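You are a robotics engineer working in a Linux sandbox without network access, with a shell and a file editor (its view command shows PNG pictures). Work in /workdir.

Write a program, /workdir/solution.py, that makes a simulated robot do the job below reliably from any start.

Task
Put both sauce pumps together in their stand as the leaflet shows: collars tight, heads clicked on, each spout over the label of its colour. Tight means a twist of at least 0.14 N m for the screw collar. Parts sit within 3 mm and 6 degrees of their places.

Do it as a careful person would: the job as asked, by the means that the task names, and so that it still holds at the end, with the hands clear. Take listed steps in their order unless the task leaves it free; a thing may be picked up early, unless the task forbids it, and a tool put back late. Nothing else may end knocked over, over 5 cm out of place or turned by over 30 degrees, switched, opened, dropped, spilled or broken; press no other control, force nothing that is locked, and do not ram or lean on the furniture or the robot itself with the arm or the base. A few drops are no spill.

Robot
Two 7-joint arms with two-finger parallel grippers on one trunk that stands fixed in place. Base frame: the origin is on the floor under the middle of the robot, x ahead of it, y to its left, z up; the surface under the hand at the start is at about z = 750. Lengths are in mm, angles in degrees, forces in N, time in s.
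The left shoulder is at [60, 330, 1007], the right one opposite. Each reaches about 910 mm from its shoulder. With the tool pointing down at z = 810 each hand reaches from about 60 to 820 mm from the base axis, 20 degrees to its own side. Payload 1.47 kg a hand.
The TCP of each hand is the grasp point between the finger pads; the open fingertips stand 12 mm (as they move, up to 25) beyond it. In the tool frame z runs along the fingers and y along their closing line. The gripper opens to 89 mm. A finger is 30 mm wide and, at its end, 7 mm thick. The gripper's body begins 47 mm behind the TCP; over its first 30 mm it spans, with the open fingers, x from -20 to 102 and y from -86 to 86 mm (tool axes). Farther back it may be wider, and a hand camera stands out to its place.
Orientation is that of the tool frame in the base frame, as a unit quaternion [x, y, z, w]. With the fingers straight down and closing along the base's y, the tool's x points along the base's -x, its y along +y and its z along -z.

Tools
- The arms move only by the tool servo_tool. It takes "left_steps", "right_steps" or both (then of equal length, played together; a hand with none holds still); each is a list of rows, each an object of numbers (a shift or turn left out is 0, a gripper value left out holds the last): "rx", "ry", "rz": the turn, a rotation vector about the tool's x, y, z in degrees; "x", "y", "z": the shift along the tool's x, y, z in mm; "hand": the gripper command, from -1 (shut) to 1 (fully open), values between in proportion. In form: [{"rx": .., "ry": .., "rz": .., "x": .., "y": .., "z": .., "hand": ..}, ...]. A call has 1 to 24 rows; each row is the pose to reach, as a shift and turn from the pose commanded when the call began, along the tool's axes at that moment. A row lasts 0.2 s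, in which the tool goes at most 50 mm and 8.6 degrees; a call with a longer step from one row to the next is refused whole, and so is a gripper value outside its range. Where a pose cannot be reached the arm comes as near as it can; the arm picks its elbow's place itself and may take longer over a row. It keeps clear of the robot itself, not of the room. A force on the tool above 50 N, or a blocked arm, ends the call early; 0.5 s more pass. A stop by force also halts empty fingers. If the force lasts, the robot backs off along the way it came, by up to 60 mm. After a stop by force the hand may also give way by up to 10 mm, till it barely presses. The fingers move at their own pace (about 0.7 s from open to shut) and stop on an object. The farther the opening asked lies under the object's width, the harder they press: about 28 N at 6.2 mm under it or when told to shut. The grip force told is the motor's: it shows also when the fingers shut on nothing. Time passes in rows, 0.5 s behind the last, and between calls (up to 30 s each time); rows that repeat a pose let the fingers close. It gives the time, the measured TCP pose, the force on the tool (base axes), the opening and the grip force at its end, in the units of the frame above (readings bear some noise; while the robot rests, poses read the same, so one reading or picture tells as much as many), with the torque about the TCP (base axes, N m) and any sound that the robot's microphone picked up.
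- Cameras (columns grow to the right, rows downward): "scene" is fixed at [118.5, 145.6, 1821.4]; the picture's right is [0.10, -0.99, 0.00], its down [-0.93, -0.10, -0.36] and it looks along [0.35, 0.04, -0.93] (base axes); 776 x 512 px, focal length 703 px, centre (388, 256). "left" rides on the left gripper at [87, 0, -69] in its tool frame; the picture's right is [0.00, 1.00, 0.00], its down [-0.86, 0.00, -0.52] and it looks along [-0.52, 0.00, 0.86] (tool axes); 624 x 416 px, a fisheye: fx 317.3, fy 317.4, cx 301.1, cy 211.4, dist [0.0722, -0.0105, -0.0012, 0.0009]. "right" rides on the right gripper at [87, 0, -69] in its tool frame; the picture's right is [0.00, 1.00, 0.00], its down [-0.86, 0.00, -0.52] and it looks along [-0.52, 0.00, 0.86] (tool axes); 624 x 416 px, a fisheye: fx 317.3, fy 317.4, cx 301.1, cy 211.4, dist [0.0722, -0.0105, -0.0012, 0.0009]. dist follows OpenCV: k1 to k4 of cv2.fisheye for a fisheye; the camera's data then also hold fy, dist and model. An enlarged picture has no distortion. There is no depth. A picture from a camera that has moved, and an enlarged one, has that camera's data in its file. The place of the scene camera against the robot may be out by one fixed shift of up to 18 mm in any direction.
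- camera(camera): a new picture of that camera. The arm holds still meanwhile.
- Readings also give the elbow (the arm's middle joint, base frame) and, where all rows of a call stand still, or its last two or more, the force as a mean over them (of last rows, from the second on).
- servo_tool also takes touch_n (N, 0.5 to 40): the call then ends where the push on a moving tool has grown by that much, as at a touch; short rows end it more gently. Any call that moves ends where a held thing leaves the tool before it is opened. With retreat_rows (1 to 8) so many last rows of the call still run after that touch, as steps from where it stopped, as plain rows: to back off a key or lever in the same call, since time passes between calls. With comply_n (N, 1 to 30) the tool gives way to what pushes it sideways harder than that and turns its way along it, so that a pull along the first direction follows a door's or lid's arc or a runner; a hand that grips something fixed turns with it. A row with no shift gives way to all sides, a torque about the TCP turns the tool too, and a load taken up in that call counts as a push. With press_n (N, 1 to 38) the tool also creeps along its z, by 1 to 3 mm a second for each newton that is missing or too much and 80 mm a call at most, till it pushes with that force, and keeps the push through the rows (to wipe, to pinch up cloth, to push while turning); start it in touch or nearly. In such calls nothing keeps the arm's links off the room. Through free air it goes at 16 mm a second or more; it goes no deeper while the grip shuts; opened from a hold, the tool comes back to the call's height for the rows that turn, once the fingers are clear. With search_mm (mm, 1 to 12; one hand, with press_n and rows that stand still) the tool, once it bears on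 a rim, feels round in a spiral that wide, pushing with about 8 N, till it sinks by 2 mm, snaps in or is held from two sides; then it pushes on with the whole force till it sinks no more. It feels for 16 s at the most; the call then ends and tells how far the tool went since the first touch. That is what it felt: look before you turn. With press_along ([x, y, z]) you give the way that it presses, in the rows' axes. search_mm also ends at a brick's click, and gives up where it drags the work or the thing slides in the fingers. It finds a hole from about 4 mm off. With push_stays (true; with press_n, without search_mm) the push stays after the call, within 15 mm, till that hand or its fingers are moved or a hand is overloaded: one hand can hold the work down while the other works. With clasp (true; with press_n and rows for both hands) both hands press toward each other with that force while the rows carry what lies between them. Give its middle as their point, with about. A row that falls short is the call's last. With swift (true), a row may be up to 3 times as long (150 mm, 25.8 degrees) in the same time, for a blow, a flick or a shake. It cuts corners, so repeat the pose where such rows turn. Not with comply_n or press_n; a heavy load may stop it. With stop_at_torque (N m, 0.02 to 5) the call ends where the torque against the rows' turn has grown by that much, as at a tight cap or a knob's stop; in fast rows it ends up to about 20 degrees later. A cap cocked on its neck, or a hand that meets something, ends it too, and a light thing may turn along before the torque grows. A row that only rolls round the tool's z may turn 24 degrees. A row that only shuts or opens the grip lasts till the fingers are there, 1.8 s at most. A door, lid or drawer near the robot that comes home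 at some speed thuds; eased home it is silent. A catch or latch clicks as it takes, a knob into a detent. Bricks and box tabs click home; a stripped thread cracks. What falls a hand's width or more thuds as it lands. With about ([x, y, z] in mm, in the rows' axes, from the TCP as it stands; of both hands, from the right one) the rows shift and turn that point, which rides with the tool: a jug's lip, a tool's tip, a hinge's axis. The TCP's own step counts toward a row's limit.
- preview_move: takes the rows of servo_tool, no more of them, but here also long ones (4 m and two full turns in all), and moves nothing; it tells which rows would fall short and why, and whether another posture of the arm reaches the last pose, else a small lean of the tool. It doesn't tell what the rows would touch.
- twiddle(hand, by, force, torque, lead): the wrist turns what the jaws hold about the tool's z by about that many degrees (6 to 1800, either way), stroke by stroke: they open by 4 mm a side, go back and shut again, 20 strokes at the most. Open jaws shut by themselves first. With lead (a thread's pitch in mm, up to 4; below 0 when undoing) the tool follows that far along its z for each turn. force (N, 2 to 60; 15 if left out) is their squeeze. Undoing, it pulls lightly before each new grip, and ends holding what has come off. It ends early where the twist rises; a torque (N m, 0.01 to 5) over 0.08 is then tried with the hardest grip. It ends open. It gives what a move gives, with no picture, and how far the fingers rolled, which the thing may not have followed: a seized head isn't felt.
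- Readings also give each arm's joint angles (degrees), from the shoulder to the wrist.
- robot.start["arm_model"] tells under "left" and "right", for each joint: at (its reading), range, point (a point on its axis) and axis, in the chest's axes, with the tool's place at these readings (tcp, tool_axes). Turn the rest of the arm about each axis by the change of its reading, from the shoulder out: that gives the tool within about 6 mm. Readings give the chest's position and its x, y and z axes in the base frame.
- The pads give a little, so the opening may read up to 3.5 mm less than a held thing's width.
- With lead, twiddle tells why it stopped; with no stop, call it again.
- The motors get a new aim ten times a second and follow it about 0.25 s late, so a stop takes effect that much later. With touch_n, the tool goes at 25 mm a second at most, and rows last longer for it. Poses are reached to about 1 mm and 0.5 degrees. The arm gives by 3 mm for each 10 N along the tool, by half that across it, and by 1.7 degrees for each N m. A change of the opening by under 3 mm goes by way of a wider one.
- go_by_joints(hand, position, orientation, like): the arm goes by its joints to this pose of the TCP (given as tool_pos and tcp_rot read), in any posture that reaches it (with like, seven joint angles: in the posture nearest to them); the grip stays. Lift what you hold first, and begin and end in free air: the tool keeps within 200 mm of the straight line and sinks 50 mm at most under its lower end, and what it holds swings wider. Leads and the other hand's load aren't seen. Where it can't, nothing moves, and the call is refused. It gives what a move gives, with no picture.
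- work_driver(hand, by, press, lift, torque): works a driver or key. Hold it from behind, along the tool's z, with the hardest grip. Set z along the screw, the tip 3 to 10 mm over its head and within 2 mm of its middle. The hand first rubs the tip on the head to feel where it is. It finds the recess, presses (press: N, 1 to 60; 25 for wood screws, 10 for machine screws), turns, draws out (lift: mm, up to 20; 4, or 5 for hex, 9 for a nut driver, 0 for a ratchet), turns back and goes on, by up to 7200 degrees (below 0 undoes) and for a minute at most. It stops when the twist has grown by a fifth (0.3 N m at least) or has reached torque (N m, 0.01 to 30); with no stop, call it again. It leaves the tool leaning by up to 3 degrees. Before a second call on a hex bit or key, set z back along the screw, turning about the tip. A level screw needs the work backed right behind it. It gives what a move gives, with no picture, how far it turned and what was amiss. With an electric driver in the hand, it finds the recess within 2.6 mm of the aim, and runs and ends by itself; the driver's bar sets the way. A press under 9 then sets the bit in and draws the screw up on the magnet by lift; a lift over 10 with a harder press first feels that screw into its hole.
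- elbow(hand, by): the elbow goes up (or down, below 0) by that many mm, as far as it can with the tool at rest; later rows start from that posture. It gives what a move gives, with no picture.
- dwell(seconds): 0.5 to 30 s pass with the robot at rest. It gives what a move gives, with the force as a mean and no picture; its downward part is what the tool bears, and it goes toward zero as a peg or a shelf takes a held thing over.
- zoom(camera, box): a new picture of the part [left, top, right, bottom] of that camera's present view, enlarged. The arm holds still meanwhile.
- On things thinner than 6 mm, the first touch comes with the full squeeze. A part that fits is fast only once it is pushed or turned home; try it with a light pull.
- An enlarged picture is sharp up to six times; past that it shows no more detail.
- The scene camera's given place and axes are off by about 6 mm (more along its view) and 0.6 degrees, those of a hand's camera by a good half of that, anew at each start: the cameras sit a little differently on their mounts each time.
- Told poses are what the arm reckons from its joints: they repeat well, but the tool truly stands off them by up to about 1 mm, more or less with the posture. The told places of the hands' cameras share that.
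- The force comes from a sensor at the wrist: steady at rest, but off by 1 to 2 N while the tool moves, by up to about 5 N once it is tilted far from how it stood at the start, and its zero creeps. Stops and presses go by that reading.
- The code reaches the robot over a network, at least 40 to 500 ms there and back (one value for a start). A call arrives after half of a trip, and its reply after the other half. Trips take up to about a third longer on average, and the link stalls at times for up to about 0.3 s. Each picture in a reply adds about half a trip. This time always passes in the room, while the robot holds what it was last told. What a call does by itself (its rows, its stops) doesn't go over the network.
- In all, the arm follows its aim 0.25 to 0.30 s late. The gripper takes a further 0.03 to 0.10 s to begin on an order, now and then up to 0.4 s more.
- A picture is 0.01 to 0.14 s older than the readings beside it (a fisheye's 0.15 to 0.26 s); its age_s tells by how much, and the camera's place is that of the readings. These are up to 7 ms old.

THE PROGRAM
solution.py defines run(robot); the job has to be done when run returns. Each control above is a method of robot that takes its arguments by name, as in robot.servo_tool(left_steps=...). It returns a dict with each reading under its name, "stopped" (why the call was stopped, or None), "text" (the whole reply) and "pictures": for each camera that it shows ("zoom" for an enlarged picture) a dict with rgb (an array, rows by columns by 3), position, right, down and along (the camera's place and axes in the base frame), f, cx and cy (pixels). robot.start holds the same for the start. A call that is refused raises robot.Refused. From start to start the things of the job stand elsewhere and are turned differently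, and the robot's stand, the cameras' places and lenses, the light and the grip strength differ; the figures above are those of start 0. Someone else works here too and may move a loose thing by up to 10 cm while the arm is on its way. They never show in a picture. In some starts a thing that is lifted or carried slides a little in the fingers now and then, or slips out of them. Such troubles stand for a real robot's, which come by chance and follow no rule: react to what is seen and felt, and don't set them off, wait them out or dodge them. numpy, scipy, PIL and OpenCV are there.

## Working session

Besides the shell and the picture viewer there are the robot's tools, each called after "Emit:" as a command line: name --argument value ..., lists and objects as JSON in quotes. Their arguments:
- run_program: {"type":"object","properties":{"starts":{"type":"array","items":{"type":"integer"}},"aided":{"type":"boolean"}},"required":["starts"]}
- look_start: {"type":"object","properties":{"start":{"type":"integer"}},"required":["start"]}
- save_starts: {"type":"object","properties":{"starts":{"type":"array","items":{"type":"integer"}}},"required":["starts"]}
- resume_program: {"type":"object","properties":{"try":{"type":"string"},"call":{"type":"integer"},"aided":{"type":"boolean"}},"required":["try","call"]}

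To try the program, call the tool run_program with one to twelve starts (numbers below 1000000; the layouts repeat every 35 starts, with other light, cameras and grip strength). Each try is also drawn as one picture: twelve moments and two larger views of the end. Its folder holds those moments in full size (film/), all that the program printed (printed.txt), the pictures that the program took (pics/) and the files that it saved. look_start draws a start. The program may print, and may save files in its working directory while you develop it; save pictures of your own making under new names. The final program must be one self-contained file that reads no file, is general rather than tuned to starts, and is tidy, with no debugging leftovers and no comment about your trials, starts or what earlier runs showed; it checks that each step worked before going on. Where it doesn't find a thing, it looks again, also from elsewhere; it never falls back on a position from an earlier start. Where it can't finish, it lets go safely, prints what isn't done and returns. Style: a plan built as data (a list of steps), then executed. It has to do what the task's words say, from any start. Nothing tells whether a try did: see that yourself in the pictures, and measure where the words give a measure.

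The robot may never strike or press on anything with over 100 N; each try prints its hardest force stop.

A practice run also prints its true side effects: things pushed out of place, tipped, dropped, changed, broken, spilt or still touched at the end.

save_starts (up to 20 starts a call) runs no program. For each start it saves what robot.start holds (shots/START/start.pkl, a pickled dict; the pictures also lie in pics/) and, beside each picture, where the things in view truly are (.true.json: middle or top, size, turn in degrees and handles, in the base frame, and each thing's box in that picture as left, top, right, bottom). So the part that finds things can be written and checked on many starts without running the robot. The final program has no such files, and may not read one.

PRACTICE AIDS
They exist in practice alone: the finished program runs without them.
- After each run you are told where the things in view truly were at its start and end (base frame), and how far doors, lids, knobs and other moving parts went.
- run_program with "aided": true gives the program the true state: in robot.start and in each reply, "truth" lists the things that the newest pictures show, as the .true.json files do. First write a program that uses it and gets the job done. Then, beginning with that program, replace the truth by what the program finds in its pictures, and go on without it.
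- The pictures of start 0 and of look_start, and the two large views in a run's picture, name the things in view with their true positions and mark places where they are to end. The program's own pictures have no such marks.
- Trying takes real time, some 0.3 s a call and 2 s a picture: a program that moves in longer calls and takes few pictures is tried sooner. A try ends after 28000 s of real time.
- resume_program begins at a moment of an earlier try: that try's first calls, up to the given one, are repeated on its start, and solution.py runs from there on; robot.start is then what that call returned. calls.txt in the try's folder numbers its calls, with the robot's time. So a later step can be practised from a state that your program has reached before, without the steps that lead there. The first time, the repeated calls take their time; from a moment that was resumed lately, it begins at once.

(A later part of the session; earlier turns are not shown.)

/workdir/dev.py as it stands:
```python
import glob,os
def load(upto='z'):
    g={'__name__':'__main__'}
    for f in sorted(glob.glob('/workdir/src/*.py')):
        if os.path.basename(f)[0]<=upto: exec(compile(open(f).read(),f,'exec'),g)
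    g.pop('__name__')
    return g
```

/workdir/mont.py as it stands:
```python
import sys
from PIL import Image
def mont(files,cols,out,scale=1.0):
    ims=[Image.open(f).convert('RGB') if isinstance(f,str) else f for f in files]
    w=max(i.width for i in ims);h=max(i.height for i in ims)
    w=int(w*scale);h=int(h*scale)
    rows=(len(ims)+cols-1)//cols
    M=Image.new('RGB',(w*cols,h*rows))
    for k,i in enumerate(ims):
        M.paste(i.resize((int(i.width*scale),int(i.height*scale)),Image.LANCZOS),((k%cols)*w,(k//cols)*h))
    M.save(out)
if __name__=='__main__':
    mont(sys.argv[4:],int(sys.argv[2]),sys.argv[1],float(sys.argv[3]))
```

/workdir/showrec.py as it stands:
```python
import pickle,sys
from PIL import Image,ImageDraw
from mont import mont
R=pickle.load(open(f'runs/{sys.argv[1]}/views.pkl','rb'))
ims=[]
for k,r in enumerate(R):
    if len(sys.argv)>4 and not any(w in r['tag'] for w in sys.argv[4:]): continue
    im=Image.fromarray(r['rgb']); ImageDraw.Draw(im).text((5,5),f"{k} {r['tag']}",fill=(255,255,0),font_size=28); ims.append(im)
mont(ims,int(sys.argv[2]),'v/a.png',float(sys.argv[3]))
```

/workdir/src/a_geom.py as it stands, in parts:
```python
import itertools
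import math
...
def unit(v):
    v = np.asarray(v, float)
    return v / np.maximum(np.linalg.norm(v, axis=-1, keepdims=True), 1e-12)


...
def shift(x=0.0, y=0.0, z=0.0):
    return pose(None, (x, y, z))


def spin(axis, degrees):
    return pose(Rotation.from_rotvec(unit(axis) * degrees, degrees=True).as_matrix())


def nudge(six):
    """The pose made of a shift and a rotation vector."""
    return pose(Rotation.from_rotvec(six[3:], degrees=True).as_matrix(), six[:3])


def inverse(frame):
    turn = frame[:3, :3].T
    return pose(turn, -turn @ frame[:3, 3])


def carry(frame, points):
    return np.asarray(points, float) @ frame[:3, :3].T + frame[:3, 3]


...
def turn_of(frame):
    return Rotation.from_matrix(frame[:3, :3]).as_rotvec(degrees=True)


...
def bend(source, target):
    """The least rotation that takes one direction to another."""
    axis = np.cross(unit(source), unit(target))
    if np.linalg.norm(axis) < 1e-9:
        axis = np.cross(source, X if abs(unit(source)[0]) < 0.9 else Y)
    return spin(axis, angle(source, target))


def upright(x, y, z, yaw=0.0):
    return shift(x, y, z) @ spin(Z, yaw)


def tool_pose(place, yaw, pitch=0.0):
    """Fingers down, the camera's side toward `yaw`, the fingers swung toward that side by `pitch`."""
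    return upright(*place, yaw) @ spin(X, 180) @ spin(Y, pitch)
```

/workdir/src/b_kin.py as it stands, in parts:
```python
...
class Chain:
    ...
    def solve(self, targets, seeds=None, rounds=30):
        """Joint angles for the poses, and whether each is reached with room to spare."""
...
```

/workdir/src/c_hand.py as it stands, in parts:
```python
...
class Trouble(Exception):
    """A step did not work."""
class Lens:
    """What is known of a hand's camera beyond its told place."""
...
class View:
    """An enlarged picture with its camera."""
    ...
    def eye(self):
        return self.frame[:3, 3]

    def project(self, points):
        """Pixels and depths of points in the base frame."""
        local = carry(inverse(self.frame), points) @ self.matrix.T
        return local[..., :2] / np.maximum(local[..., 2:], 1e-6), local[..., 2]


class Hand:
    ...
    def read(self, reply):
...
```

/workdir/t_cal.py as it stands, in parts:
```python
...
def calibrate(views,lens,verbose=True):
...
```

View /workdir/v/a.png

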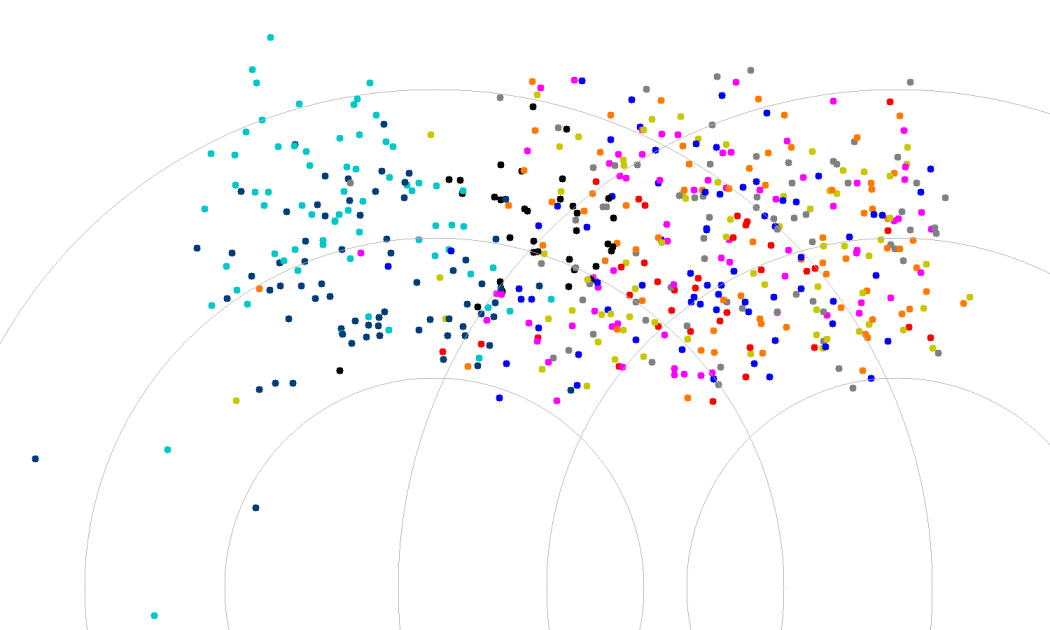

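```bash
cd /workdir
python3 - <<'EOF'
import pickle
for run in ['009_start2','011_start2']:
    R=pickle.load(open(f'/workdir/runs/{run}/views.pkl','rb'))
    print([(k,r['tag'],r['side'][0]) for k,r in enumerate(R)])
EOF
cat exp/show.py | head -50; python3 showrec.py 009_start2 4 0.62 spring head collar
```

```text
[(0, 'settle', 'l'), (1, 'settle', 'l'), (2, 'settle', 'l'), (3, 'settle', 'l'), (4, 'survey', 'l'), (5, 'survey', 'l'), (6, 'survey', 'l'), (7, 'survey', 'l'), (8, 'survey', 'l'), (9, 'survey', 'l'), (10, 'survey', 'l'), (11, 'survey', 'r'), (12, 'survey', 'r'), (13, 'survey', 'r'), (14, 'survey', 'r'), (15, 'survey', 'r'), (16, 'survey', 'r'), (17, 'survey', 'r'), (18, 'grip', 'r'), (19, 'own', 'l'), (20, 'grip', 'r'), (21, 'own', 'l'), (22, 'grip', 'r'), (23, 'own', 'l'), (24, 'grip', 'r'), (25, 'own', 'l'), (26, 'grip', 'r'), (27, 'grip', 'r'), (28, 'grip', 'r'), (29, 'grip', 'r'), (30, 'pre jar', 'l'), (31, 'held jar', 'l'), (32, 'show jar', 'r'), (33, 'show jar', 'r'), (34, 'show jar', 'r'), (35, 'pre lid', 'l'), (36, 'held lid', 'l'), (37, 'show lid', 'r'), (38, 'show lid', 'r'), (39, 'show lid', 'r'), (40, 'pre barrel', 'l'), (41, 'held barrel', 'l'), (42, 'show barrel', 'r'), (43, 'show barrel', 'r'), (44, 'show barrel', 'r'), (45, 'pre spring', 'l'), (46, 'held spring', 'l'), (47, 'show spring', 'r'), (48, 'show spring', 'r'), (49, 'show spring', 'r'), (50, 'pre plunger', 'l'), (51, 'held plunger', 'l'), (52, 'show plunger', 'r'), (53, 'show plunger', 'r'), (54, 'show plunger', 'r'), (55, 'pre collar', 'l'), (56, 'held collar', 'l'), (57, 'show collar', 'r'), (58, 'show collar', 'r'), (59, 'show collar', 'r'), (60, 'pre head', 'r'), (61, 'held head', 'r'), (62, 'show head', 'l'), (63, 'show head', 'l'), (64, 'show head', 'l')]
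[(0, 'hover jar', 'l'), (1, 'done jar', 'l'), (2, 'hover lid', 'l'), (3, 'done lid', 'l'), (4, 'hover barrel', 'l'), (5, 'done barrel', 'l'), (6, 'hover ball', 'l'), (7, 'done ball', 'l'), (8, 'hover spring', 'l'), (9, 'done spring', 'l'), (10, 'hover plunger', 'l'), (11, 'done plunger', 'l'), (12, 'hover relay', 'r'), (13, 'done relay', 'r'), (14, 'hover level', 'l'), (15, 'done level', 'l'), (16, 'hover collar', 'l')]
def run(robot):
  try:
    H={s:Hand(robot,s) for s in ('left','right')}
    L,R=H['left'],H['right']
    for h in H.values():
        T=h.pose.copy(); T[2,3]=1120
        rows=h.rows_to(T); rows[0]['hand']=-1
        h.servo(rows)
    for h in H.values(): park(h)
    T=tool_pose((700,300,1000),0); q,ok=L.chain.solve(T); L.jump(T,q[0]); print('jump',L.pose[:3,3],L.joints)
    for k in range(4):
        v=L.zoom((0,-.2),.8); keep('settle',L,v); print(v.told[:3,3],turn_of(v.told))
    for k in range(2):
        settle(L); print(L.pose[:3,3],L.joints,(inverse(L.pose)@v.told)[:3,3])
    for h,sg in ((L,1),(R,-1)):
        for (x,y,yaw) in ((450,350,150),(450,200,150),(450,50,150),(650,150,0),(650,350,0),(520,450,90),(520,150,-90)):
            go(h,tool_pose((x,y*sg if sg>0 else -y-50,1000),yaw*sg)); keep('survey',h,h.zoom((0,-.2),.8))
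        park(h)
    C=np.array([470,0,1050.])
    go(L,tool_pose(C,90))
    camera_at(R,C+[0,-330,70],C+[0,0,70])
    for yaw in (90,0):
        go(L,tool_pose(C,yaw))
        for gap in (88.7,52,20,0):
            L.grip(gap); settle(L); keep('grip',R,R.look_at([C+[0,0,60]],130),other=L.pose,ogap=L.gap)
            if yaw==90: keep('own',L,L.zoom((0,0.1),.8))
    def show(h,o,name,p,yaw,w,ground,up,size,mid):
        sg=1 if h is L else -1
        park(o)
        z=ground+up+tip(w)
        go(h,tool_pose((*p,1000),yaw)); h.grip(w+24)
        T=tool_pose((*p,z),yaw)
        h.glide(moved(T,(0,0,100))); keep('pre '+name,h,h.look_at([[*p,ground+size/2]],size*.6+15))
        h.glide(moved(T,(0,0,20))); r=h.glide(T,touch_n=6); say(name+' down',h,r)
        r=h.grip(w-6); say('grip',h,r)
        h.glide(tool_pose((*p,1000),yaw)); settle(h); say('up',h)
        keep('held '+name,h,h.look_at([carry(h.pose,[0,0,z-ground-mid])],size*.6))
        centre=C+[0,0,ground+mid-z]
        go(h,tool_pose(C,0))
        for dz,yaws in ((0,(0,90*sg)),(-130,(0,)),):
            camera_at(o,centre+[0,-230*sg,dz],centre)
            for y2 in yaws:
                go(h,tool_pose(C,y2+(90*sg if dz else 0))); keep('show '+name,o,o.look_at([centre],size*.62),other=h.pose,ogap=h.gap)
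        park(o)
        go(h,tool_pose((*p,1000),yaw)); h.glide(moved(T,(0,0,15))); r=h.glide(moved(T,(0,0,-1)),touch_n=3); say('put',h,r)
        h.grip(w+24); h.glide(tool_pose((*p,1000),yaw))
    show(L,R,'jar',(703,465),4,52,758,66,110,44)
    show(L,R,'lid',(593,436),13,54,758,9,100,9)
    show(L,R,'barrel',(590,-63),62,28,758,95,106,53)
    show(L,R,'spring',(514,74),-20,19,750,45,62,31)
```

View /workdir/v/a.png

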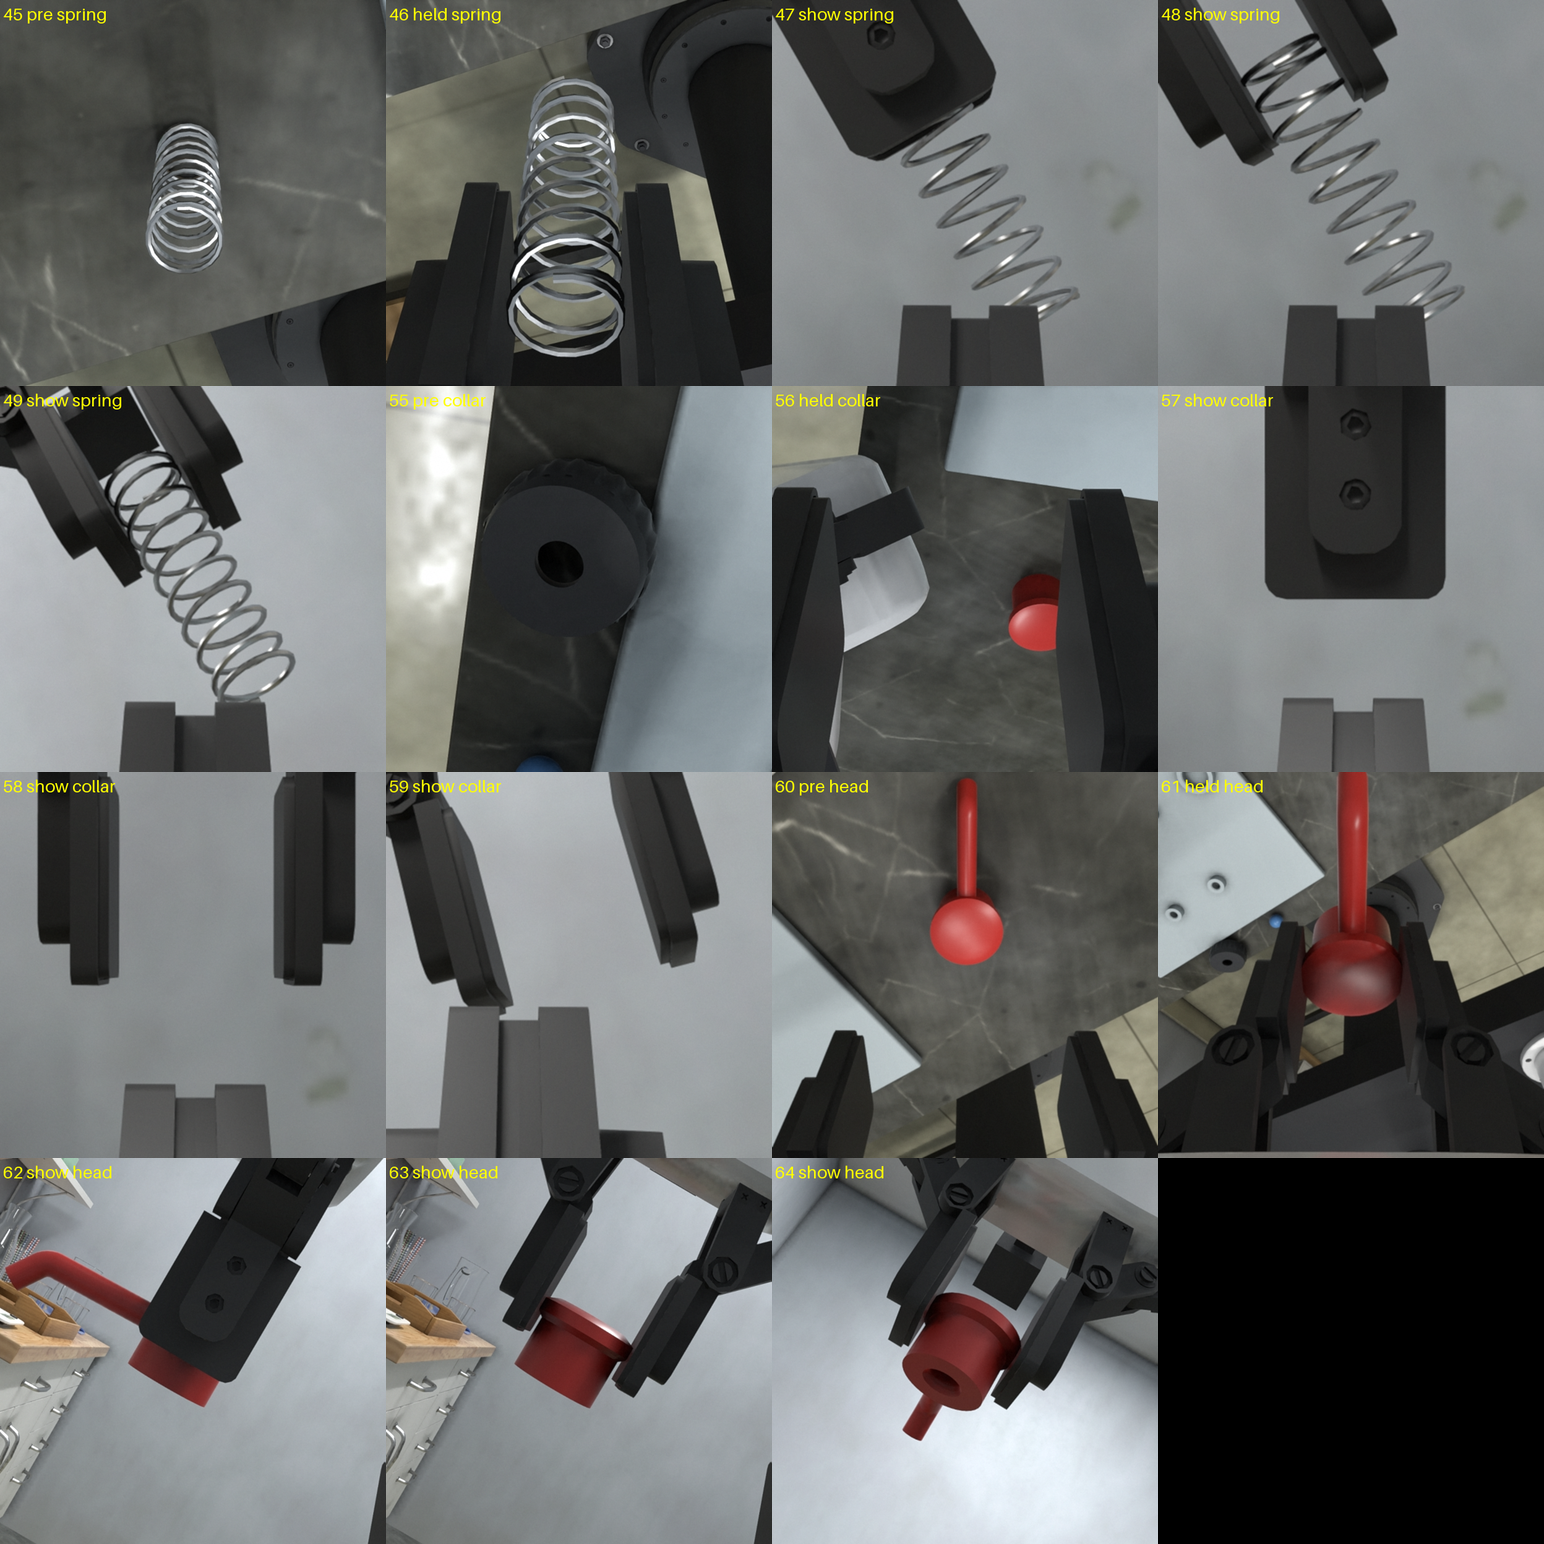

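```bash
cd /workdir && mv src/c_hand.py src/d_hand.py && cat > src/c_shapes.py <<'EOF'


# ---------------------------------------------------------------- shapes

class Shape:
    """A thing as convex solids, with the edges that a picture shows and spots that show its colour.

    An edge sample is a place, a direction and a radius: 0 for a sharp edge, else the outline of a tube.
    """

    SIDES = 12

    def __init__(self, step=3.0):
        self.step = step
        self.solids, self.edges = np.zeros((0, self.SIDES + 2, 4)), np.zeros((0, 7))
        self.skin, self.spots = np.zeros((0, 3)), {}

    def between(self, a, b, step=None):
        a, b = np.asarray(a, float), np.asarray(b, float)
        count = max(1, round(np.linalg.norm(b - a) / (step or self.step)))
        return a + (b - a) * ((np.arange(count) + 0.5) / count)[:, None]

    def curve(self, places, ways, radius=0.0):
        ways = np.broadcast_to(unit(ways), places.shape)
        for side in {radius, -radius}:
            self.edges = np.vstack([self.edges, np.column_stack([places, ways, np.full(len(places), side)])])
        return self

    def line(self, a, b, radius=0.0):
        return self.curve(self.between(a, b), np.subtract(b, a), radius)

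    def outline(self, xs, ys, z, corner=0.0):
        for x, y in zip(xs, ys):
            self.line((x, ys[0] + corner, z), (x, ys[1] - corner, z))
            self.line((xs[0] + corner, y, z), (xs[1] - corner, y, z))
        return self

    def ring(self, radius, z):
        spokes = circle(max(16, round(2 * math.pi * radius / self.step)))
        return self.curve(radius * spokes + z * Z, np.cross(Z, spokes))

    def solid(self, normals, points):
        planes = np.column_stack([normals, -np.sum(normals * points, axis=1)])
        self.solids = np.vstack([self.solids, np.resize(planes, (1, self.SIDES + 2, 4))])

    def block(self, xs, ys, zs, edges=True):
        low, high = np.array([xs, ys, zs], float).T
        self.solid(np.vstack([-np.eye(3), np.eye(3)]), np.repeat([low, high], 3, axis=0))
        grid = np.stack(np.meshgrid(*(np.linspace(a, b, math.ceil((b - a) / 6) + 1) for a, b in zip(low, high))), -1)
        self.skin = np.vstack([self.skin, grid[((grid == low) | (grid == high)).any(axis=-1)]])
        if edges:
            self.outline(xs, ys, zs[0]).outline(xs, ys, zs[1])
            for x, y in itertools.product(xs, ys):
                self.line((x, y, zs[0]), (x, y, zs[1]))
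        return self

    def rod(self, radius, a, b, edges=True):
        way = unit(np.subtract(b, a))
        spokes = carry(bend(Z, way), circle(self.SIDES))
        flats = a + spokes * radius * math.cos(math.pi / self.SIDES)
        self.solid(np.vstack([spokes, -way, way]), np.vstack([flats, a, b]))
        axis = np.vstack([a, self.between(a, b, 6), b])
        self.skin = np.vstack([self.skin, a, b, (axis[:, None] + radius * spokes).reshape(-1, 3)])
        return self.line(a, b, radius) if edges else self

    def post(self, radius, low, high, edges=True):
        return self.rod(radius, low * Z, high * Z, edges)

    def paint(self, colour, *places):
        self.spots[colour] = np.vstack(places)
        return self

    @property
    def middle(self):
        return (self.skin.min(axis=0) + self.skin.max(axis=0)) / 2

    def solids_at(self, frame):
        return self.solids @ inverse(frame)


def circle(count):
    turns = np.arange(count) * 2 * math.pi / count
    return np.column_stack([np.cos(turns), np.sin(turns), np.zeros(count)])


def sleeve(radius, *heights):
    return np.vstack([radius * circle(10) + z * Z for z in heights])


def lattice(xs, ys, zs):
    return np.array(list(itertools.product(xs, ys, zs)), float)


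def depth_in(solids, points):
    """How deep each point lies in the solids; below 0 outside."""
    return -(points @ solids[..., :3].reshape(-1, 3).T + solids[..., 3].ravel()).reshape(
        len(points), *solids.shape[:2]).max(axis=2).min(axis=1)


def hidden(points, eye, solids):
    """Which points a solid hides from the eye."""
    planes = solids.reshape(-1, 4).astype(np.float32)
    near = points.astype(np.float32) @ planes[:, :3].T + planes[:, 3] + 0.25
    far = planes[:, :3] @ eye.astype(np.float32) + planes[:, 3] + 0.25
    with np.errstate(divide="ignore", invalid="ignore"):
        crossing = near / (near - far)
    enters = np.where(near > 0, np.where(far < 0, crossing, 2), 0).reshape(len(points), *solids.shape[:2])
    leaves = np.where((near <= 0) & (far > 0), crossing, 1).reshape(enters.shape)
    return (enters.max(axis=2) < leaves.min(axis=2)).any(axis=1)


# Each part's frame has its origin in the middle of its foot, and z up as it sits in the pump.

def stand_shape():
    shape = Shape(6).block((-95, 95), (-62, -47), (0, 48), False).block((-95, 95), (47, 62), (0, 48), False)
    for xs in ((-95, -73), (-19, 19), (73, 95)):
        shape.block(xs, (-47, 47), (0, 48), False)
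    shape.outline((-95, 95), (-62, 62), 48).outline((-95, 95), (-62, 62), 0)
    for xs in ((-73, -19), (19, 73)):
        shape.outline(xs, (-47, 47), 48)
    for colour, xs in (("red", (-82, -10)), ("green", (10, 82))):
        shape.outline(xs, (-60, -50), 48).paint(colour, lattice(np.linspace(*xs, 9)[1:-1], [-55], [48]))
    return shape


def jar_shape():
    shape = Shape(5).block((-24, 24), (-44, 44), (0, 3), False)
    for side in (-1, 1):
        shape.block(sorted((23.5 * side, 26 * side)), (-43, 43), (0, 88), False)
        shape.block((-23, 23), sorted((43.5 * side, 46 * side)), (0, 88), False)
    for x, y in itertools.product((-22, 22), (-42, 42)):
        shape.line((x, y, 0), (x, y, 88), 4)
    shape.outline((-26, 26), (-46, 46), 0, 4).outline((-26, 26), (-46, 46), 88, 4)
    shape.outline((-23.5, 23.5), (-43.5, 43.5), 88, 3)
    return shape.paint("white", lattice((-26, 26), (-30, 0, 30), (50, 78)), lattice((-12, 12), (-46, 46), (50, 78)),
                       lattice((-24.8, 24.8), (-30, -10, 10, 30), [88]), lattice((-12, 12), (-44.8, 44.8), [88]))


def lid_shape():
    shape = Shape(4).block((-27, 27), (-47, 47), (6, 14)).ring(14.3, 14).ring(14.3, 6)
    for side in (-1, 1):
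        shape.block((-22.3, 22.3), sorted((18 * side, 42.4 * side)), (0, 6))
        shape.block((-20, 20), sorted((19 * side, 23.3 * side)), (14, 18.6))
    return shape.paint("black", lattice((-20, 0, 20), (-40, -30, 30, 40), (0, 14)),
                       lattice((-21, 21), (-10, 10), (6, 14)))


def barrel_shape():
    shape = Shape().post(13.4, 2.5, 88).post(11, 0, 2.5, False).block((-18, 18), (-18, 18), (88, 92))
    shape.post(13.4, 92, 106).ring(13.4, 106).ring(11.3, 106).ring(13.4, 2.5)
    return shape.paint("steel", sleeve(13.4, 15, 35, 55, 75), lattice((-15, 15), (-15, 15), [92]))


def ball_shape():
    shape = Shape().post(5, 2.5, 11.5, False).post(7, 6.5, 7.5, False).post(2, 0, 14, False)
    shape.curve(np.tile(7 * Z, (16, 1)), circle(32)[:16], 7)
    return shape.paint("blue", sleeve(6.2, 3.5, 10.5), sleeve(3.2, 0.7, 13.3))


def spring_shape():
    shape = Shape().post(9.3, 0, 62, False)
    turns = np.arange(0, 9.5, 1 / 14)
    rise = np.interp(turns, (0, 0.75, 8.75, 9.5), (0.6, 1.8, 60.2, 61.4))
    coil = np.column_stack([8.7 * np.cos(2 * math.pi * turns), 8.7 * np.sin(2 * math.pi * turns), rise])
    shape.solids = shape.solids[:0]
    return shape.curve(coil, np.gradient(coil, axis=0), 0.6).paint("steel", coil[::3])


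def plunger_shape():
    shape = Shape(2.5).post(10.15, 0, 12).post(5, 12, 68)
    shape.ring(10.15, 0).ring(10.15, 12).ring(5, 68)
    return shape.paint("white", sleeve(5, 25, 40, 55), sleeve(7.8, 12), sleeve(2, 68))


def collar_shape():
    shape = Shape(2.5).post(18.7, 0, 14).post(18.2, 14, 16, False).ring(18.7, 0).ring(18.2, 16).ring(5.5, 16)
    return shape.paint("black", sleeve(9, 16), sleeve(15, 0, 16), sleeve(18.7, 8))


def head_shape(colour):
    shape = Shape(2.5).post(14, 0, 18).post(16.25, 18, 22).ring(14, 0).ring(16.25, 18).ring(16.25, 22)
    shape.post(8, 22, 25, False).rod(4, (15, 0, 16), (49, 0, 16)).rod(4, (52, 0, 14), (59, 0, 5))
    return shape.paint(colour, sleeve(10, 0, 24), sleeve(14, 9), lattice((24, 34, 44), [0], (12, 20)),
                       lattice((24, 34, 44), (-4, 4), [16]))


def finger_tip(gap):
    """How far the fingertips stand beyond the grasp point."""
    return math.sqrt(55 ** 2 - (gap / 2 - 8.9) ** 2) - 30.04


@functools.lru_cache(maxsize=None)
def gripper_shape(gap):
    """The gripper, its camera and the wrist, in the tool's frame."""
    half, tip = gap / 2, finger_tip(gap)
    shape = Shape()
    for side in (-1, 1):
        shape.block((-15, 15), sorted((side * half, side * (half + 7))), (tip - 40, tip), False)
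        shape.block((-9, 9), sorted((side * half, side * (half + 13))), (tip - 40, tip - 9), False)
        knuckle, elbow = np.array([0, side * (half + 12), tip - 46]), (0, side * (47 + 0.75 * half), tip - 70)
        shape.rod(11, knuckle, elbow, False).rod(11, knuckle + 6 * Z, (0, side * 20, -70), False)
        shape.rod(10, elbow, (0, side * 35, -105), False)
    shape.block((-22, 30), (-52, 52), (-100, -47), False).block((-38, 38), (-52, 52), (-170, -100), False)
    shape.block((-57, -31), (-16, 16), (-118, -82), False).rod(12, (37, 0, -122), (85, 0, -92), False)
    return shape.block((74, 112), (-15, 15), (-100, -65), False).post(50, -340, -160, False)
EOF
sed -i 's/^import itertools$/import functools\nimport itertools/' src/a_geom.py
cat > src/e_fit.py <<'EOF'


# ---------------------------------------------------------------- fitting shapes to pictures

def sample(image, pixels):
    """The image's values at any array of pixels."""
    flat = pixels.reshape(len(pixels), -1, 2).astype(np.float32)
    values = cv2.remap(image, flat, None, cv2.INTER_LINEAR, borderMode=cv2.BORDER_REPLICATE)
    return values.reshape(*pixels.shape[:-1], -1)


def outline_from(shape, frame, eye, blockers):
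    """The edge samples seen from the eye: their hubs, places, directions and normals."""
    hubs, ways = carry(frame, shape.edges[:, :3]), shape.edges[:, 3:6] @ frame[:3, :3].T
    across = np.cross(ways, unit(hubs - eye))
    normals = unit(across)
    places = hubs + normals * shape.edges[:, 6:]
    seen = np.linalg.norm(across, axis=1) > 0.15
    solids = np.vstack([shape.solids_at(frame), blockers])
    if len(solids):
        seen &= ~hidden(places, eye, solids)
    return hubs[seen], places[seen], np.cross(unit(hubs - eye), normals)[seen], normals[seen]


def in_the_way(blockers, eye, shape, frame):
    """Of the blockers (pairs of shape and pose), the solids that may hide this shape."""
    target, reach = carry(frame, shape.middle), np.ptp(shape.skin, axis=0).max()
    ray = np.linspace(target, eye, 16)
    solids = [other.solids_at(at) for other, at in blockers
              if np.linalg.norm(ray - carry(at, other.middle), axis=1).min() < reach + np.ptp(other.skin, axis=0).max()]
    return np.vstack([shape.solids[:0], *solids])


class Profiles:
    """How strongly the pictures show an edge at each distance from each of a shape's edge samples."""

    HALF = 14

    def __init__(self, shape, frame, views, blockers, reach):
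        ticks = np.arange(-self.HALF - 1, self.HALF + 2)
        rows = []
        for view in views:
            solids = np.vstack([view.own_solids, in_the_way(blockers, view.eye, shape, frame)])
            hubs, places, ways, normals = outline_from(shape, frame, view.eye, solids)
            inside = view.shows(places)
            if inside.sum() < 6:
                continue
            hubs, places, ways, normals = hubs[inside], places[inside], ways[inside], normals[inside]
            pixel = np.median(view.project(places)[1]) / view.matrix[0, 0]
            step = max(0.6 * pixel, reach / self.HALF)
            along = np.array([-1, 0, 1]) * max(1.3 * pixel, 0.5)
            grid = (places[:, None, None] + step * ticks[:, None, None] * normals[:, None, None]
                    + along[:, None] * ways[:, None, None])
            shade = sample(view.shade, view.project(grid)[0])
            slopes = shade[:, 2:] - shade[:, :-2]
            slope = np.linalg.norm(slopes.mean(axis=2), axis=-1)
            unevenness = np.linalg.norm(slopes[:, :, 0] - slopes[:, :, 2], axis=-1)
            clarity = slope ** 2 / (slope ** 2 + FAINT ** 2 + 0.5 * unevenness ** 2)
            rows.append((hubs, normals, np.full(len(hubs), step), np.full(len(hubs), pixel), slope, clarity))
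        if not rows:
            raise Trouble("it is out of sight")
        self.hubs, self.normals, self.step, self.pixel, slope, clarity = (np.concatenate(c) for c in zip(*rows))
        before, here, after = slope[:, :-2], slope[:, 1:-1], slope[:, 2:]
        peak = (here > before) & (here >= after)
        between = 0.5 * (after - before) / np.maximum(2 * here - before - after, 1e-6)
        strength = clarity[:, 1:-1] * peak
        best = np.argsort(-strength, axis=1)[:, :6]
        self.strength = np.take_along_axis(strength, best, axis=1)
        self.offset = np.take_along_axis(ticks[2:-2] + between * peak, best, axis=1) * self.step[:, None]

    def levers(self, anchor):
        """How far each sample goes along its normal for a shift or turn in the anchor's axes."""
        turn = anchor[:3, :3]
        return np.hstack([self.normals @ turn, np.radians(np.cross(self.hubs - anchor[:3, 3], self.normals)) @ turn])

    def agreement(self, moves, width):
        """For each sample moved by each of `moves`, how well it meets an edge."""
        miss = (self.offset[:, None] - moves[:, :, None]) / width[:, None, None]
        return (self.strength[:, None] * np.exp(-0.5 * miss ** 2)).max(axis=2)

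    def score(self):
        """The share of samples that lie on an edge, beyond what chance gives."""
        width = np.maximum(0.45, 0.7 * self.pixel)
        hit = self.agreement(np.zeros((len(width), 1)), width).mean()
        chance = self.agreement(self.step[:, None] * np.linspace(-11, 11, 12), width).mean()
        return (hit - chance) / (1 - chance)

    def best_guess(self, levers, slack):
        """Of many moves within the slack, the one that meets the most edges."""
        ticks = np.arange(-self.HALF, self.HALF + 1)
        table = self.agreement(self.step[:, None] * ticks, 1.6 * self.step)
        table[:, [0, -1]] = table.mean(axis=1, keepdims=True)
        tries = SCATTER * slack * np.minimum(1, 0.6 * self.HALF * self.step.min() / (slack * np.abs(levers).max(axis=0)))
        index = np.clip(np.rint(levers @ tries.T / self.step[:, None]), -self.HALF, self.HALF).astype(int)
        return tries[np.take_along_axis(table, index + self.HALF, axis=1).sum(axis=0).argmax()]

    def settle(self, levers, move, so_far, slack, widths):
        """The move that lays the samples on the edges nearest to them."""
        for width in widths:
            width = np.maximum(width, 0.6 * self.pixel)[:, None]
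            weights = self.strength * np.exp(-0.5 * ((self.offset - (levers @ move)[:, None]) / width) ** 2)
            weights /= (weights.sum(axis=1, keepdims=True) + 0.2) * (0.5 + self.pixel[:, None]) ** 2 * 4
            normal = levers.T @ (levers * weights.sum(axis=1, keepdims=True)) + np.diag(slack ** -2.0)
            move = np.linalg.solve(normal, levers.T @ (weights * self.offset).sum(axis=1) - so_far / slack ** 2)
        return move


FAINT = 0.07
SCATTER = np.random.default_rng(0).normal(size=(900, 6)) * np.linspace(0, 1, 900)[:, None] ** 0.3


def fit(shape, guess, views, slack, blockers=(), reach=6.0, anchor=None):
    """The pose near the guess that the pictures show, and its score.

    `slack` is how far the guess may be out along and about the anchor's axes.
    """
    anchor = shift(*carry(guess, shape.middle)) if anchor is None else anchor
    slack, total, frame = np.asarray(slack, float), np.zeros(6), guess
    for span, widths in ((reach, (0.2, 0.17, 0.14, 0.12, 0.1)), (reach / 2, (0.3, 0.25, 0.2, 0.15, 0.12, 0.1)),
                         (2.0, (0.25, 0.2, 0.17, 0.15))):
        profiles = Profiles(shape, frame, views, blockers, span)
        levers = profiles.levers(anchor @ shift(*total[:3]))
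        move = profiles.best_guess(levers, slack) if frame is guess else np.zeros(6)
        total = total + profiles.settle(levers, move, total, slack, span * np.array(widths))
        frame = anchor @ nudge(total) @ inverse(anchor) @ guess
    return frame, Profiles(shape, frame, views, blockers, 4.0).score()


def colours_of(shape, frame, views, blockers=()):
    """For each of the shape's colours, what the pictures show at its spots."""
    found = {colour: [np.zeros((0, 3))] for colour in shape.spots}
    for view, (colour, spots) in itertools.product(views, shape.spots.items()):
        spots = carry(frame, spots)
        solids = np.vstack([view.own_solids, shape.solids_at(frame), in_the_way(blockers, view.eye, shape, frame)])
        spots = spots[view.shows(spots) & ~hidden(spots + 0.3 * unit(view.eye - spots), view.eye, solids)]
        if len(spots):
            found[colour].append(sample(view.rgb, view.project(spots)[0]))
    return {colour: np.vstack(values).astype(float) for colour, values in found.items()}
EOF
python3 - <<'EOF'
import re
s=open('/workdir/src/d_hand.py').read()
s=s.replace('''    def project(self, points):
        """Pixels''','''    @functools.cached_property
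    def shade(self):
        return cv2.GaussianBlur(np.log(self.rgb.astype(np.float32) + 12), (0, 0), 0.7)

    @functools.cached_property
    def own_solids(self):
        """What the camera sees of its own gripper."""
        return gripper_shape(round(self.gap)).solids_at(self.tool)[:11]

    def shows(self, points):
        pixels, depths = self.project(points)
        return (depths > 20) & ((pixels > 3) & (pixels < np.array(self.rgb.shape[1::-1]) - 4)).all(axis=-1)

    def project(self, points):
        """Pixels''')
open('/workdir/src/d_hand.py','w').write(s)
EOF
cat > devlib.py <<'EOF'
import dev,pickle,time,sys,os,json
globals().update(dev.load())
from PIL import Image,ImageDraw
from mont import mont
np.set_printoptions(precision=2,suppress=True,linewidth=200)
def loadviews(run,name='views.pkl'):
    R=pickle.load(open(f'runs/{run}/{name}','rb'))
    st=pickle.load(open('shots/0/start.pkl','rb'))
    lens={s:Lens(st['pictures'][s]) for s in ('left','right')}
    out=[]
    for r in R:
        v=View.__new__(View); v.__dict__.update(r); v.lens=lens[r['side']]; out.append(v)
    return out,lens
def overlay(view,items,text='',crop=None,size=500,gain=1.0):
    k=2
    im=cv2.resize(np.clip(255*(view.rgb/255.)**(1/gain),0,255).astype('u1'),None,fx=k,fy=k,interpolation=cv2.INTER_CUBIC); allp=[]
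    for shape,frame,col in items:
        hubs,pl,ways,n=outline_from(shape,frame,view.eye,view.own_solids)
        if not len(pl): continue
        px=(view.project(pl)[0]+.5)*k-.5; allp.append(px)
    if crop and allp:
        P=np.vstack(allp); c=(P.min(0)+P.max(0))/2; h=np.ptp(P,axis=0).max()/2*crop
    else: c=np.array([624.,624]); h=624
    s=size/(2*h); M=np.array([[s,0,size/2-s*c[0]],[0,s,size/2-s*c[1]]])
    im=cv2.warpAffine(cv2.GaussianBlur(im,(0,0),max(.1,.4/s)),M,(size,size))
    for px,(_,_,col) in zip(allp,items):
        for p in px@M[:,:2].T+M[:,2]: cv2.circle(im,(int(p[0]*8),int(p[1]*8)),8,col,-1,cv2.LINE_AA,3)
    im=Image.fromarray(im); ImageDraw.Draw(im).text((4,4),text,fill=(255,255,0),font_size=15); return im
EOF
cat > t_fit1.py <<'EOF'
from devlib import *
import t_cal
V,lens=loadviews('009_start2')
for s in lens: t_cal.calibrate([v for v in V if v.side==s and v.tag=='survey'],lens[s],False); print(lens[s].offset[:3,3],turn_of(lens[s].offset))
pickle.dump({s:l.offset for s,l in lens.items()},open('v/off2.pkl','wb'))
sv=[v for v in V if v.tag=='survey']
T={'jar':(jar_shape(),upright(703,465,758,-86)),'lid':(lid_shape(),upright(593,436,758,-77)),'barrel':(barrel_shape(),upright(590,-63,758,-28)),'spring':(spring_shape(),upright(514,74,750,0)),'plunger':(plunger_shape(),upright(538,173,750,0)),'collar':(collar_shape(),upright(472,-83,754,0)),'head':(head_shape('red'),upright(552,-305,750,-35)),'stand':(stand_shape(),upright(656,205,750,-97))}
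ims=[]
for n,(sh,g) in T.items():
    if n in('jar','lid','stand') and 0: g=g@spin(Z,90)
    vs=[v for v in V if v.tag=='pre '+n]
    p=carry(g,sh.middle); near=sorted([v for v in sv if v.shows(p[None])[0]],key=lambda v:np.linalg.norm(v.eye-p))[:5]
    t0=time.time(); f,s=fit(sh,g,near,[3,3,2,4,4,5 if n!='spring' else 60]); t1=time.time()-t0
    print(n,len(sh.edges),'survey',f[:3,3],turn_of(f),round(s,2),'t',round(t1,2))
    if vs:
        f,s=fit(sh,f,vs+near,[3,3,2,4,4,5 if n!='spring' else 60]); print('   +pre',f[:3,3],turn_of(f),round(s,2),{c:np.median(x,0) for c,x in colours_of(sh,f,vs+near).items()})
    ims.append(overlay((vs+near)[0],[(sh,f,(255,255,0))],n,1.2,gain=1.5))
mont(ims,4,'v/a.png',.8)
EOF
python3 t_fit1.py
```

```text
[ 2.45 -0.61  3.89] [-0.07 -0.28 -0.3 ]
[-0.72  1.3  -5.15] [ 0.07  0.04 -0.26]
jar 296 survey [703.98 464.54 757.54] [  0.3    0.07 -86.46] 0.45 t 0.13
   +pre [703.57 464.55 757.09] [  0.01   0.15 -86.07] 0.44 {'white': array([205., 208., 204.])}
lid 452 survey [593.63 435.47 757.16] [ -0.5   -0.49 -77.29] 0.54 t 0.18
   +pre [593.6  435.59 757.11] [ -0.48  -0.46 -77.25] 0.57 {'black': array([55., 57., 59.])}
barrel 246 survey [590.4  -63.29 758.12] [ -0.09  -0.25 -27.27] 0.37 t 0.1
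   +pre [590.32 -63.23 758.05] [ -0.12  -0.07 -27.48] 0.38 {'steel': array([130., 140., 144.])}
spring 266 survey [514.07  74.13 749.89] [ 0.04  0.1  -5.33] 0.16 t 0.14
   +pre [514.98  73.88 750.02] [ -0.01   0.32 -16.47] 0.17 {'steel': array([106., 110., 111.])}
plunger 122 survey [538.75 172.34 749.28] [ 0.2  -0.32 -0.  ] 0.59 t 0.05
   +pre [538.67 172.11 748.98] [-0.18 -0.02 -0.  ] 0.61 {'white': array([165., 167., 163.])}
collar 121 survey [473.13 -83.45 753.88] [-0.62 -9.71 -0.02] 0.45 t 0.05
   +pre [473.85 -83.22 753.99] [  0.25 -13.07   0.16] 0.5 {'black': array([77.5, 79. , 80. ])}
head 173 survey [ 551.8  -305.14  751.51] [  0.     1.66 -34.83] 0.48 t 0.1
   +pre [ 551.82 -305.26  751.64] [ -0.71   2.21 -34.77] 0.5 {'red': array([189.,  61.,  56.])}
stand 368 survey [655.7  204.63 749.24] [ -0.12  -0.03 -97.37] 0.68 t 0.15
```

View /workdir/v/a.png

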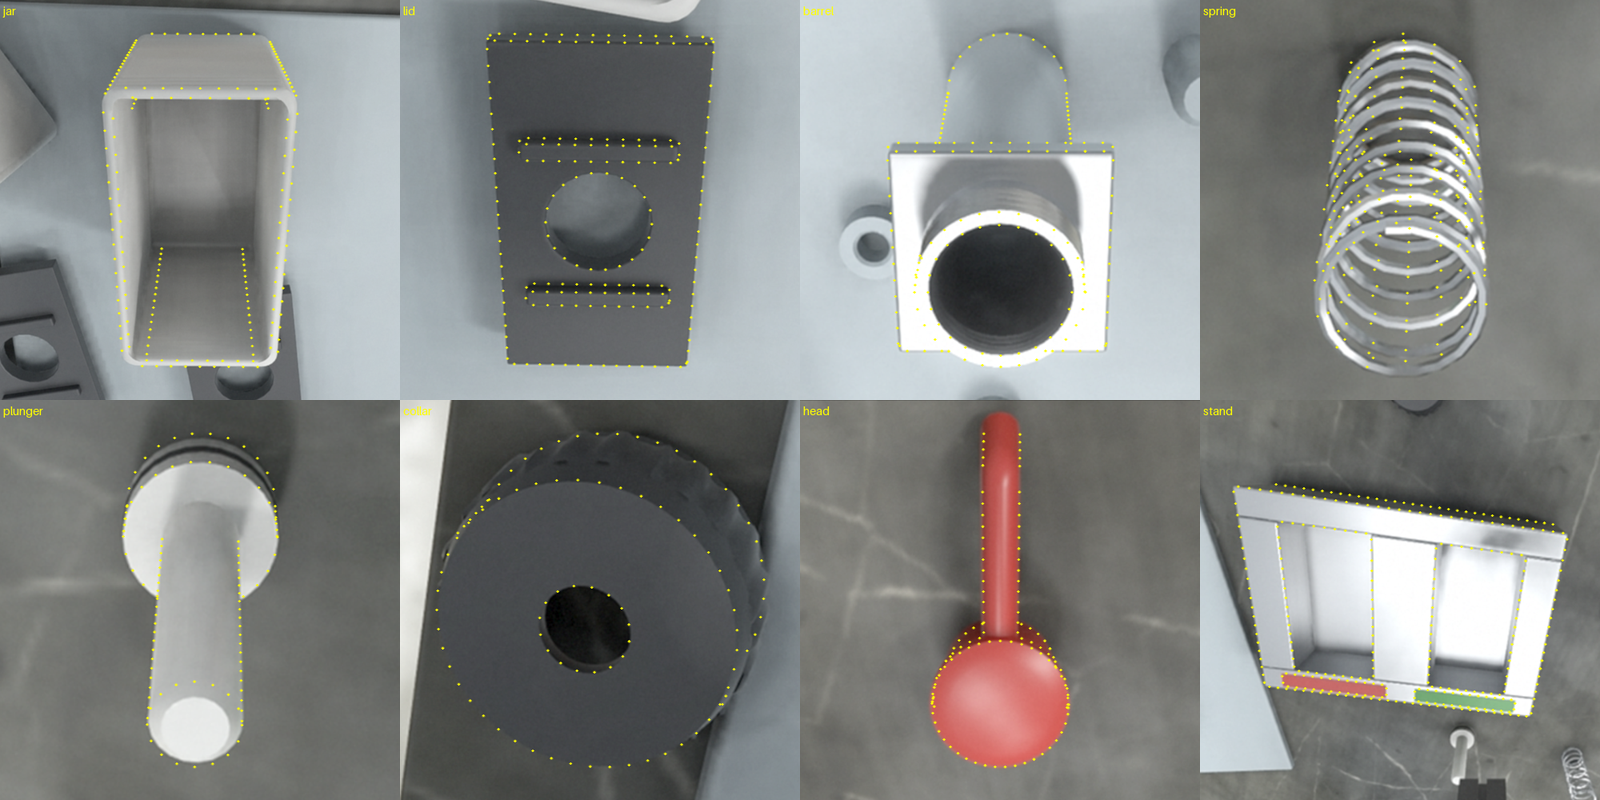

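```bash
cd /workdir && cat > t_spring.py <<'EOF'
from devlib import *
V,lens=loadviews('009_start2')
for s,o in pickle.load(open('v/off2.pkl','rb')).items(): lens[s].offset=o
def spring(hand=1,n=9.5,e=0.75,r=8.7,w=0.6,L=62,ep=1.2):
    shape = Shape().post(9.3, 0, 62, False)
    turns = np.arange(0, n, 1 / 14)
    rise = np.interp(turns, (0, e, n-e, n), (w, w+ep, L-w-ep, L-w))
    coil = np.column_stack([r * np.cos(2 * math.pi * turns), hand*r * np.sin(2 * math.pi * turns), rise])
    shape.solids = shape.solids[:0]
    return shape.curve(coil, np.gradient(coil, axis=0), w)
def tip(g): return finger_tip(g)
inh=inverse(tool_pose((514,74,750+45+tip(19)),-20))@upright(514,74,750,0)
groups=[([V[45]],upright(514,74,750,0),[]),([V[46]],V[46].tool@inh,[])]+[([V[k]],V[k].other@inh,[(gripper_shape(19),V[k].other)]) for k in (47,48,49)]
def run(sh,starts=None):
    out=[]
    for k,(vs,g,b) in enumerate(groups):
        gs=[g@spin(Z,a) for a in range(0,360,45)] if starts is None else [starts[k][0]]
        out.append(max((fit(sh,x,vs,[2,2,2,2,2,20],b,reach=4) for x in gs),key=lambda r:r[1]))
    return out
best=None
for hand in (1,-1):
    o=run(spring(hand)); print(hand,[round(x[1],2) for x in o])
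    if best is None or sum(x[1] for x in o)>sum(x[1] for x in best[1]): best=(hand,o)
P=dict(hand=best[0],n=9.5,e=0.75,r=8.7,w=0.6,L=62,ep=1.2); o=best[1]
for it in range(3):
  for k,d in dict(n=.125,e=.125,r=.1,w=.05,L=.5,ep=.4).items():
    res=[]
    for m in (-2,-1,0,1,2):
        Q=dict(P); Q[k]+=m*d; r=run(spring(**Q),o); res.append((np.mean([x[1] for x in r]),m,Q,r))
    s,m,P,o=max(res,key=lambda x:x[0])
  print(P,s)
print([round(x[1],2) for x in o])
mont([overlay(g[0][0],[(spring(**P),x[0],(255,255,0))],'',1.1,size=520) for g,x in zip(groups[:4],o)][1:],3,'v/a.png',1)
EOF
python3 t_spring.py
```

```text
1 [np.float64(0.32), np.float64(0.4), np.float64(0.62), np.float64(0.64), np.float64(0.68)]
-1 [np.float64(0.26), np.float64(0.3), np.float64(0.35), np.float64(0.25), np.float64(0.36)]
{'hand': 1, 'n': 9.5, 'e': 0.75, 'r': 8.7, 'w': 0.6, 'L': 62.0, 'ep': 1.2} 0.5300502619569324
{'hand': 1, 'n': 9.5, 'e': 0.75, 'r': 8.7, 'w': 0.65, 'L': 62.0, 'ep': 1.2} 0.528311176419658
{'hand': 1, 'n': 9.5, 'e': 0.75, 'r': 8.7, 'w': 0.65, 'L': 62.0, 'ep': 1.2} 0.5361022720943416
[np.float64(0.3), np.float64(0.39), np.float64(0.63), np.float64(0.64), np.float64(0.71)]
```

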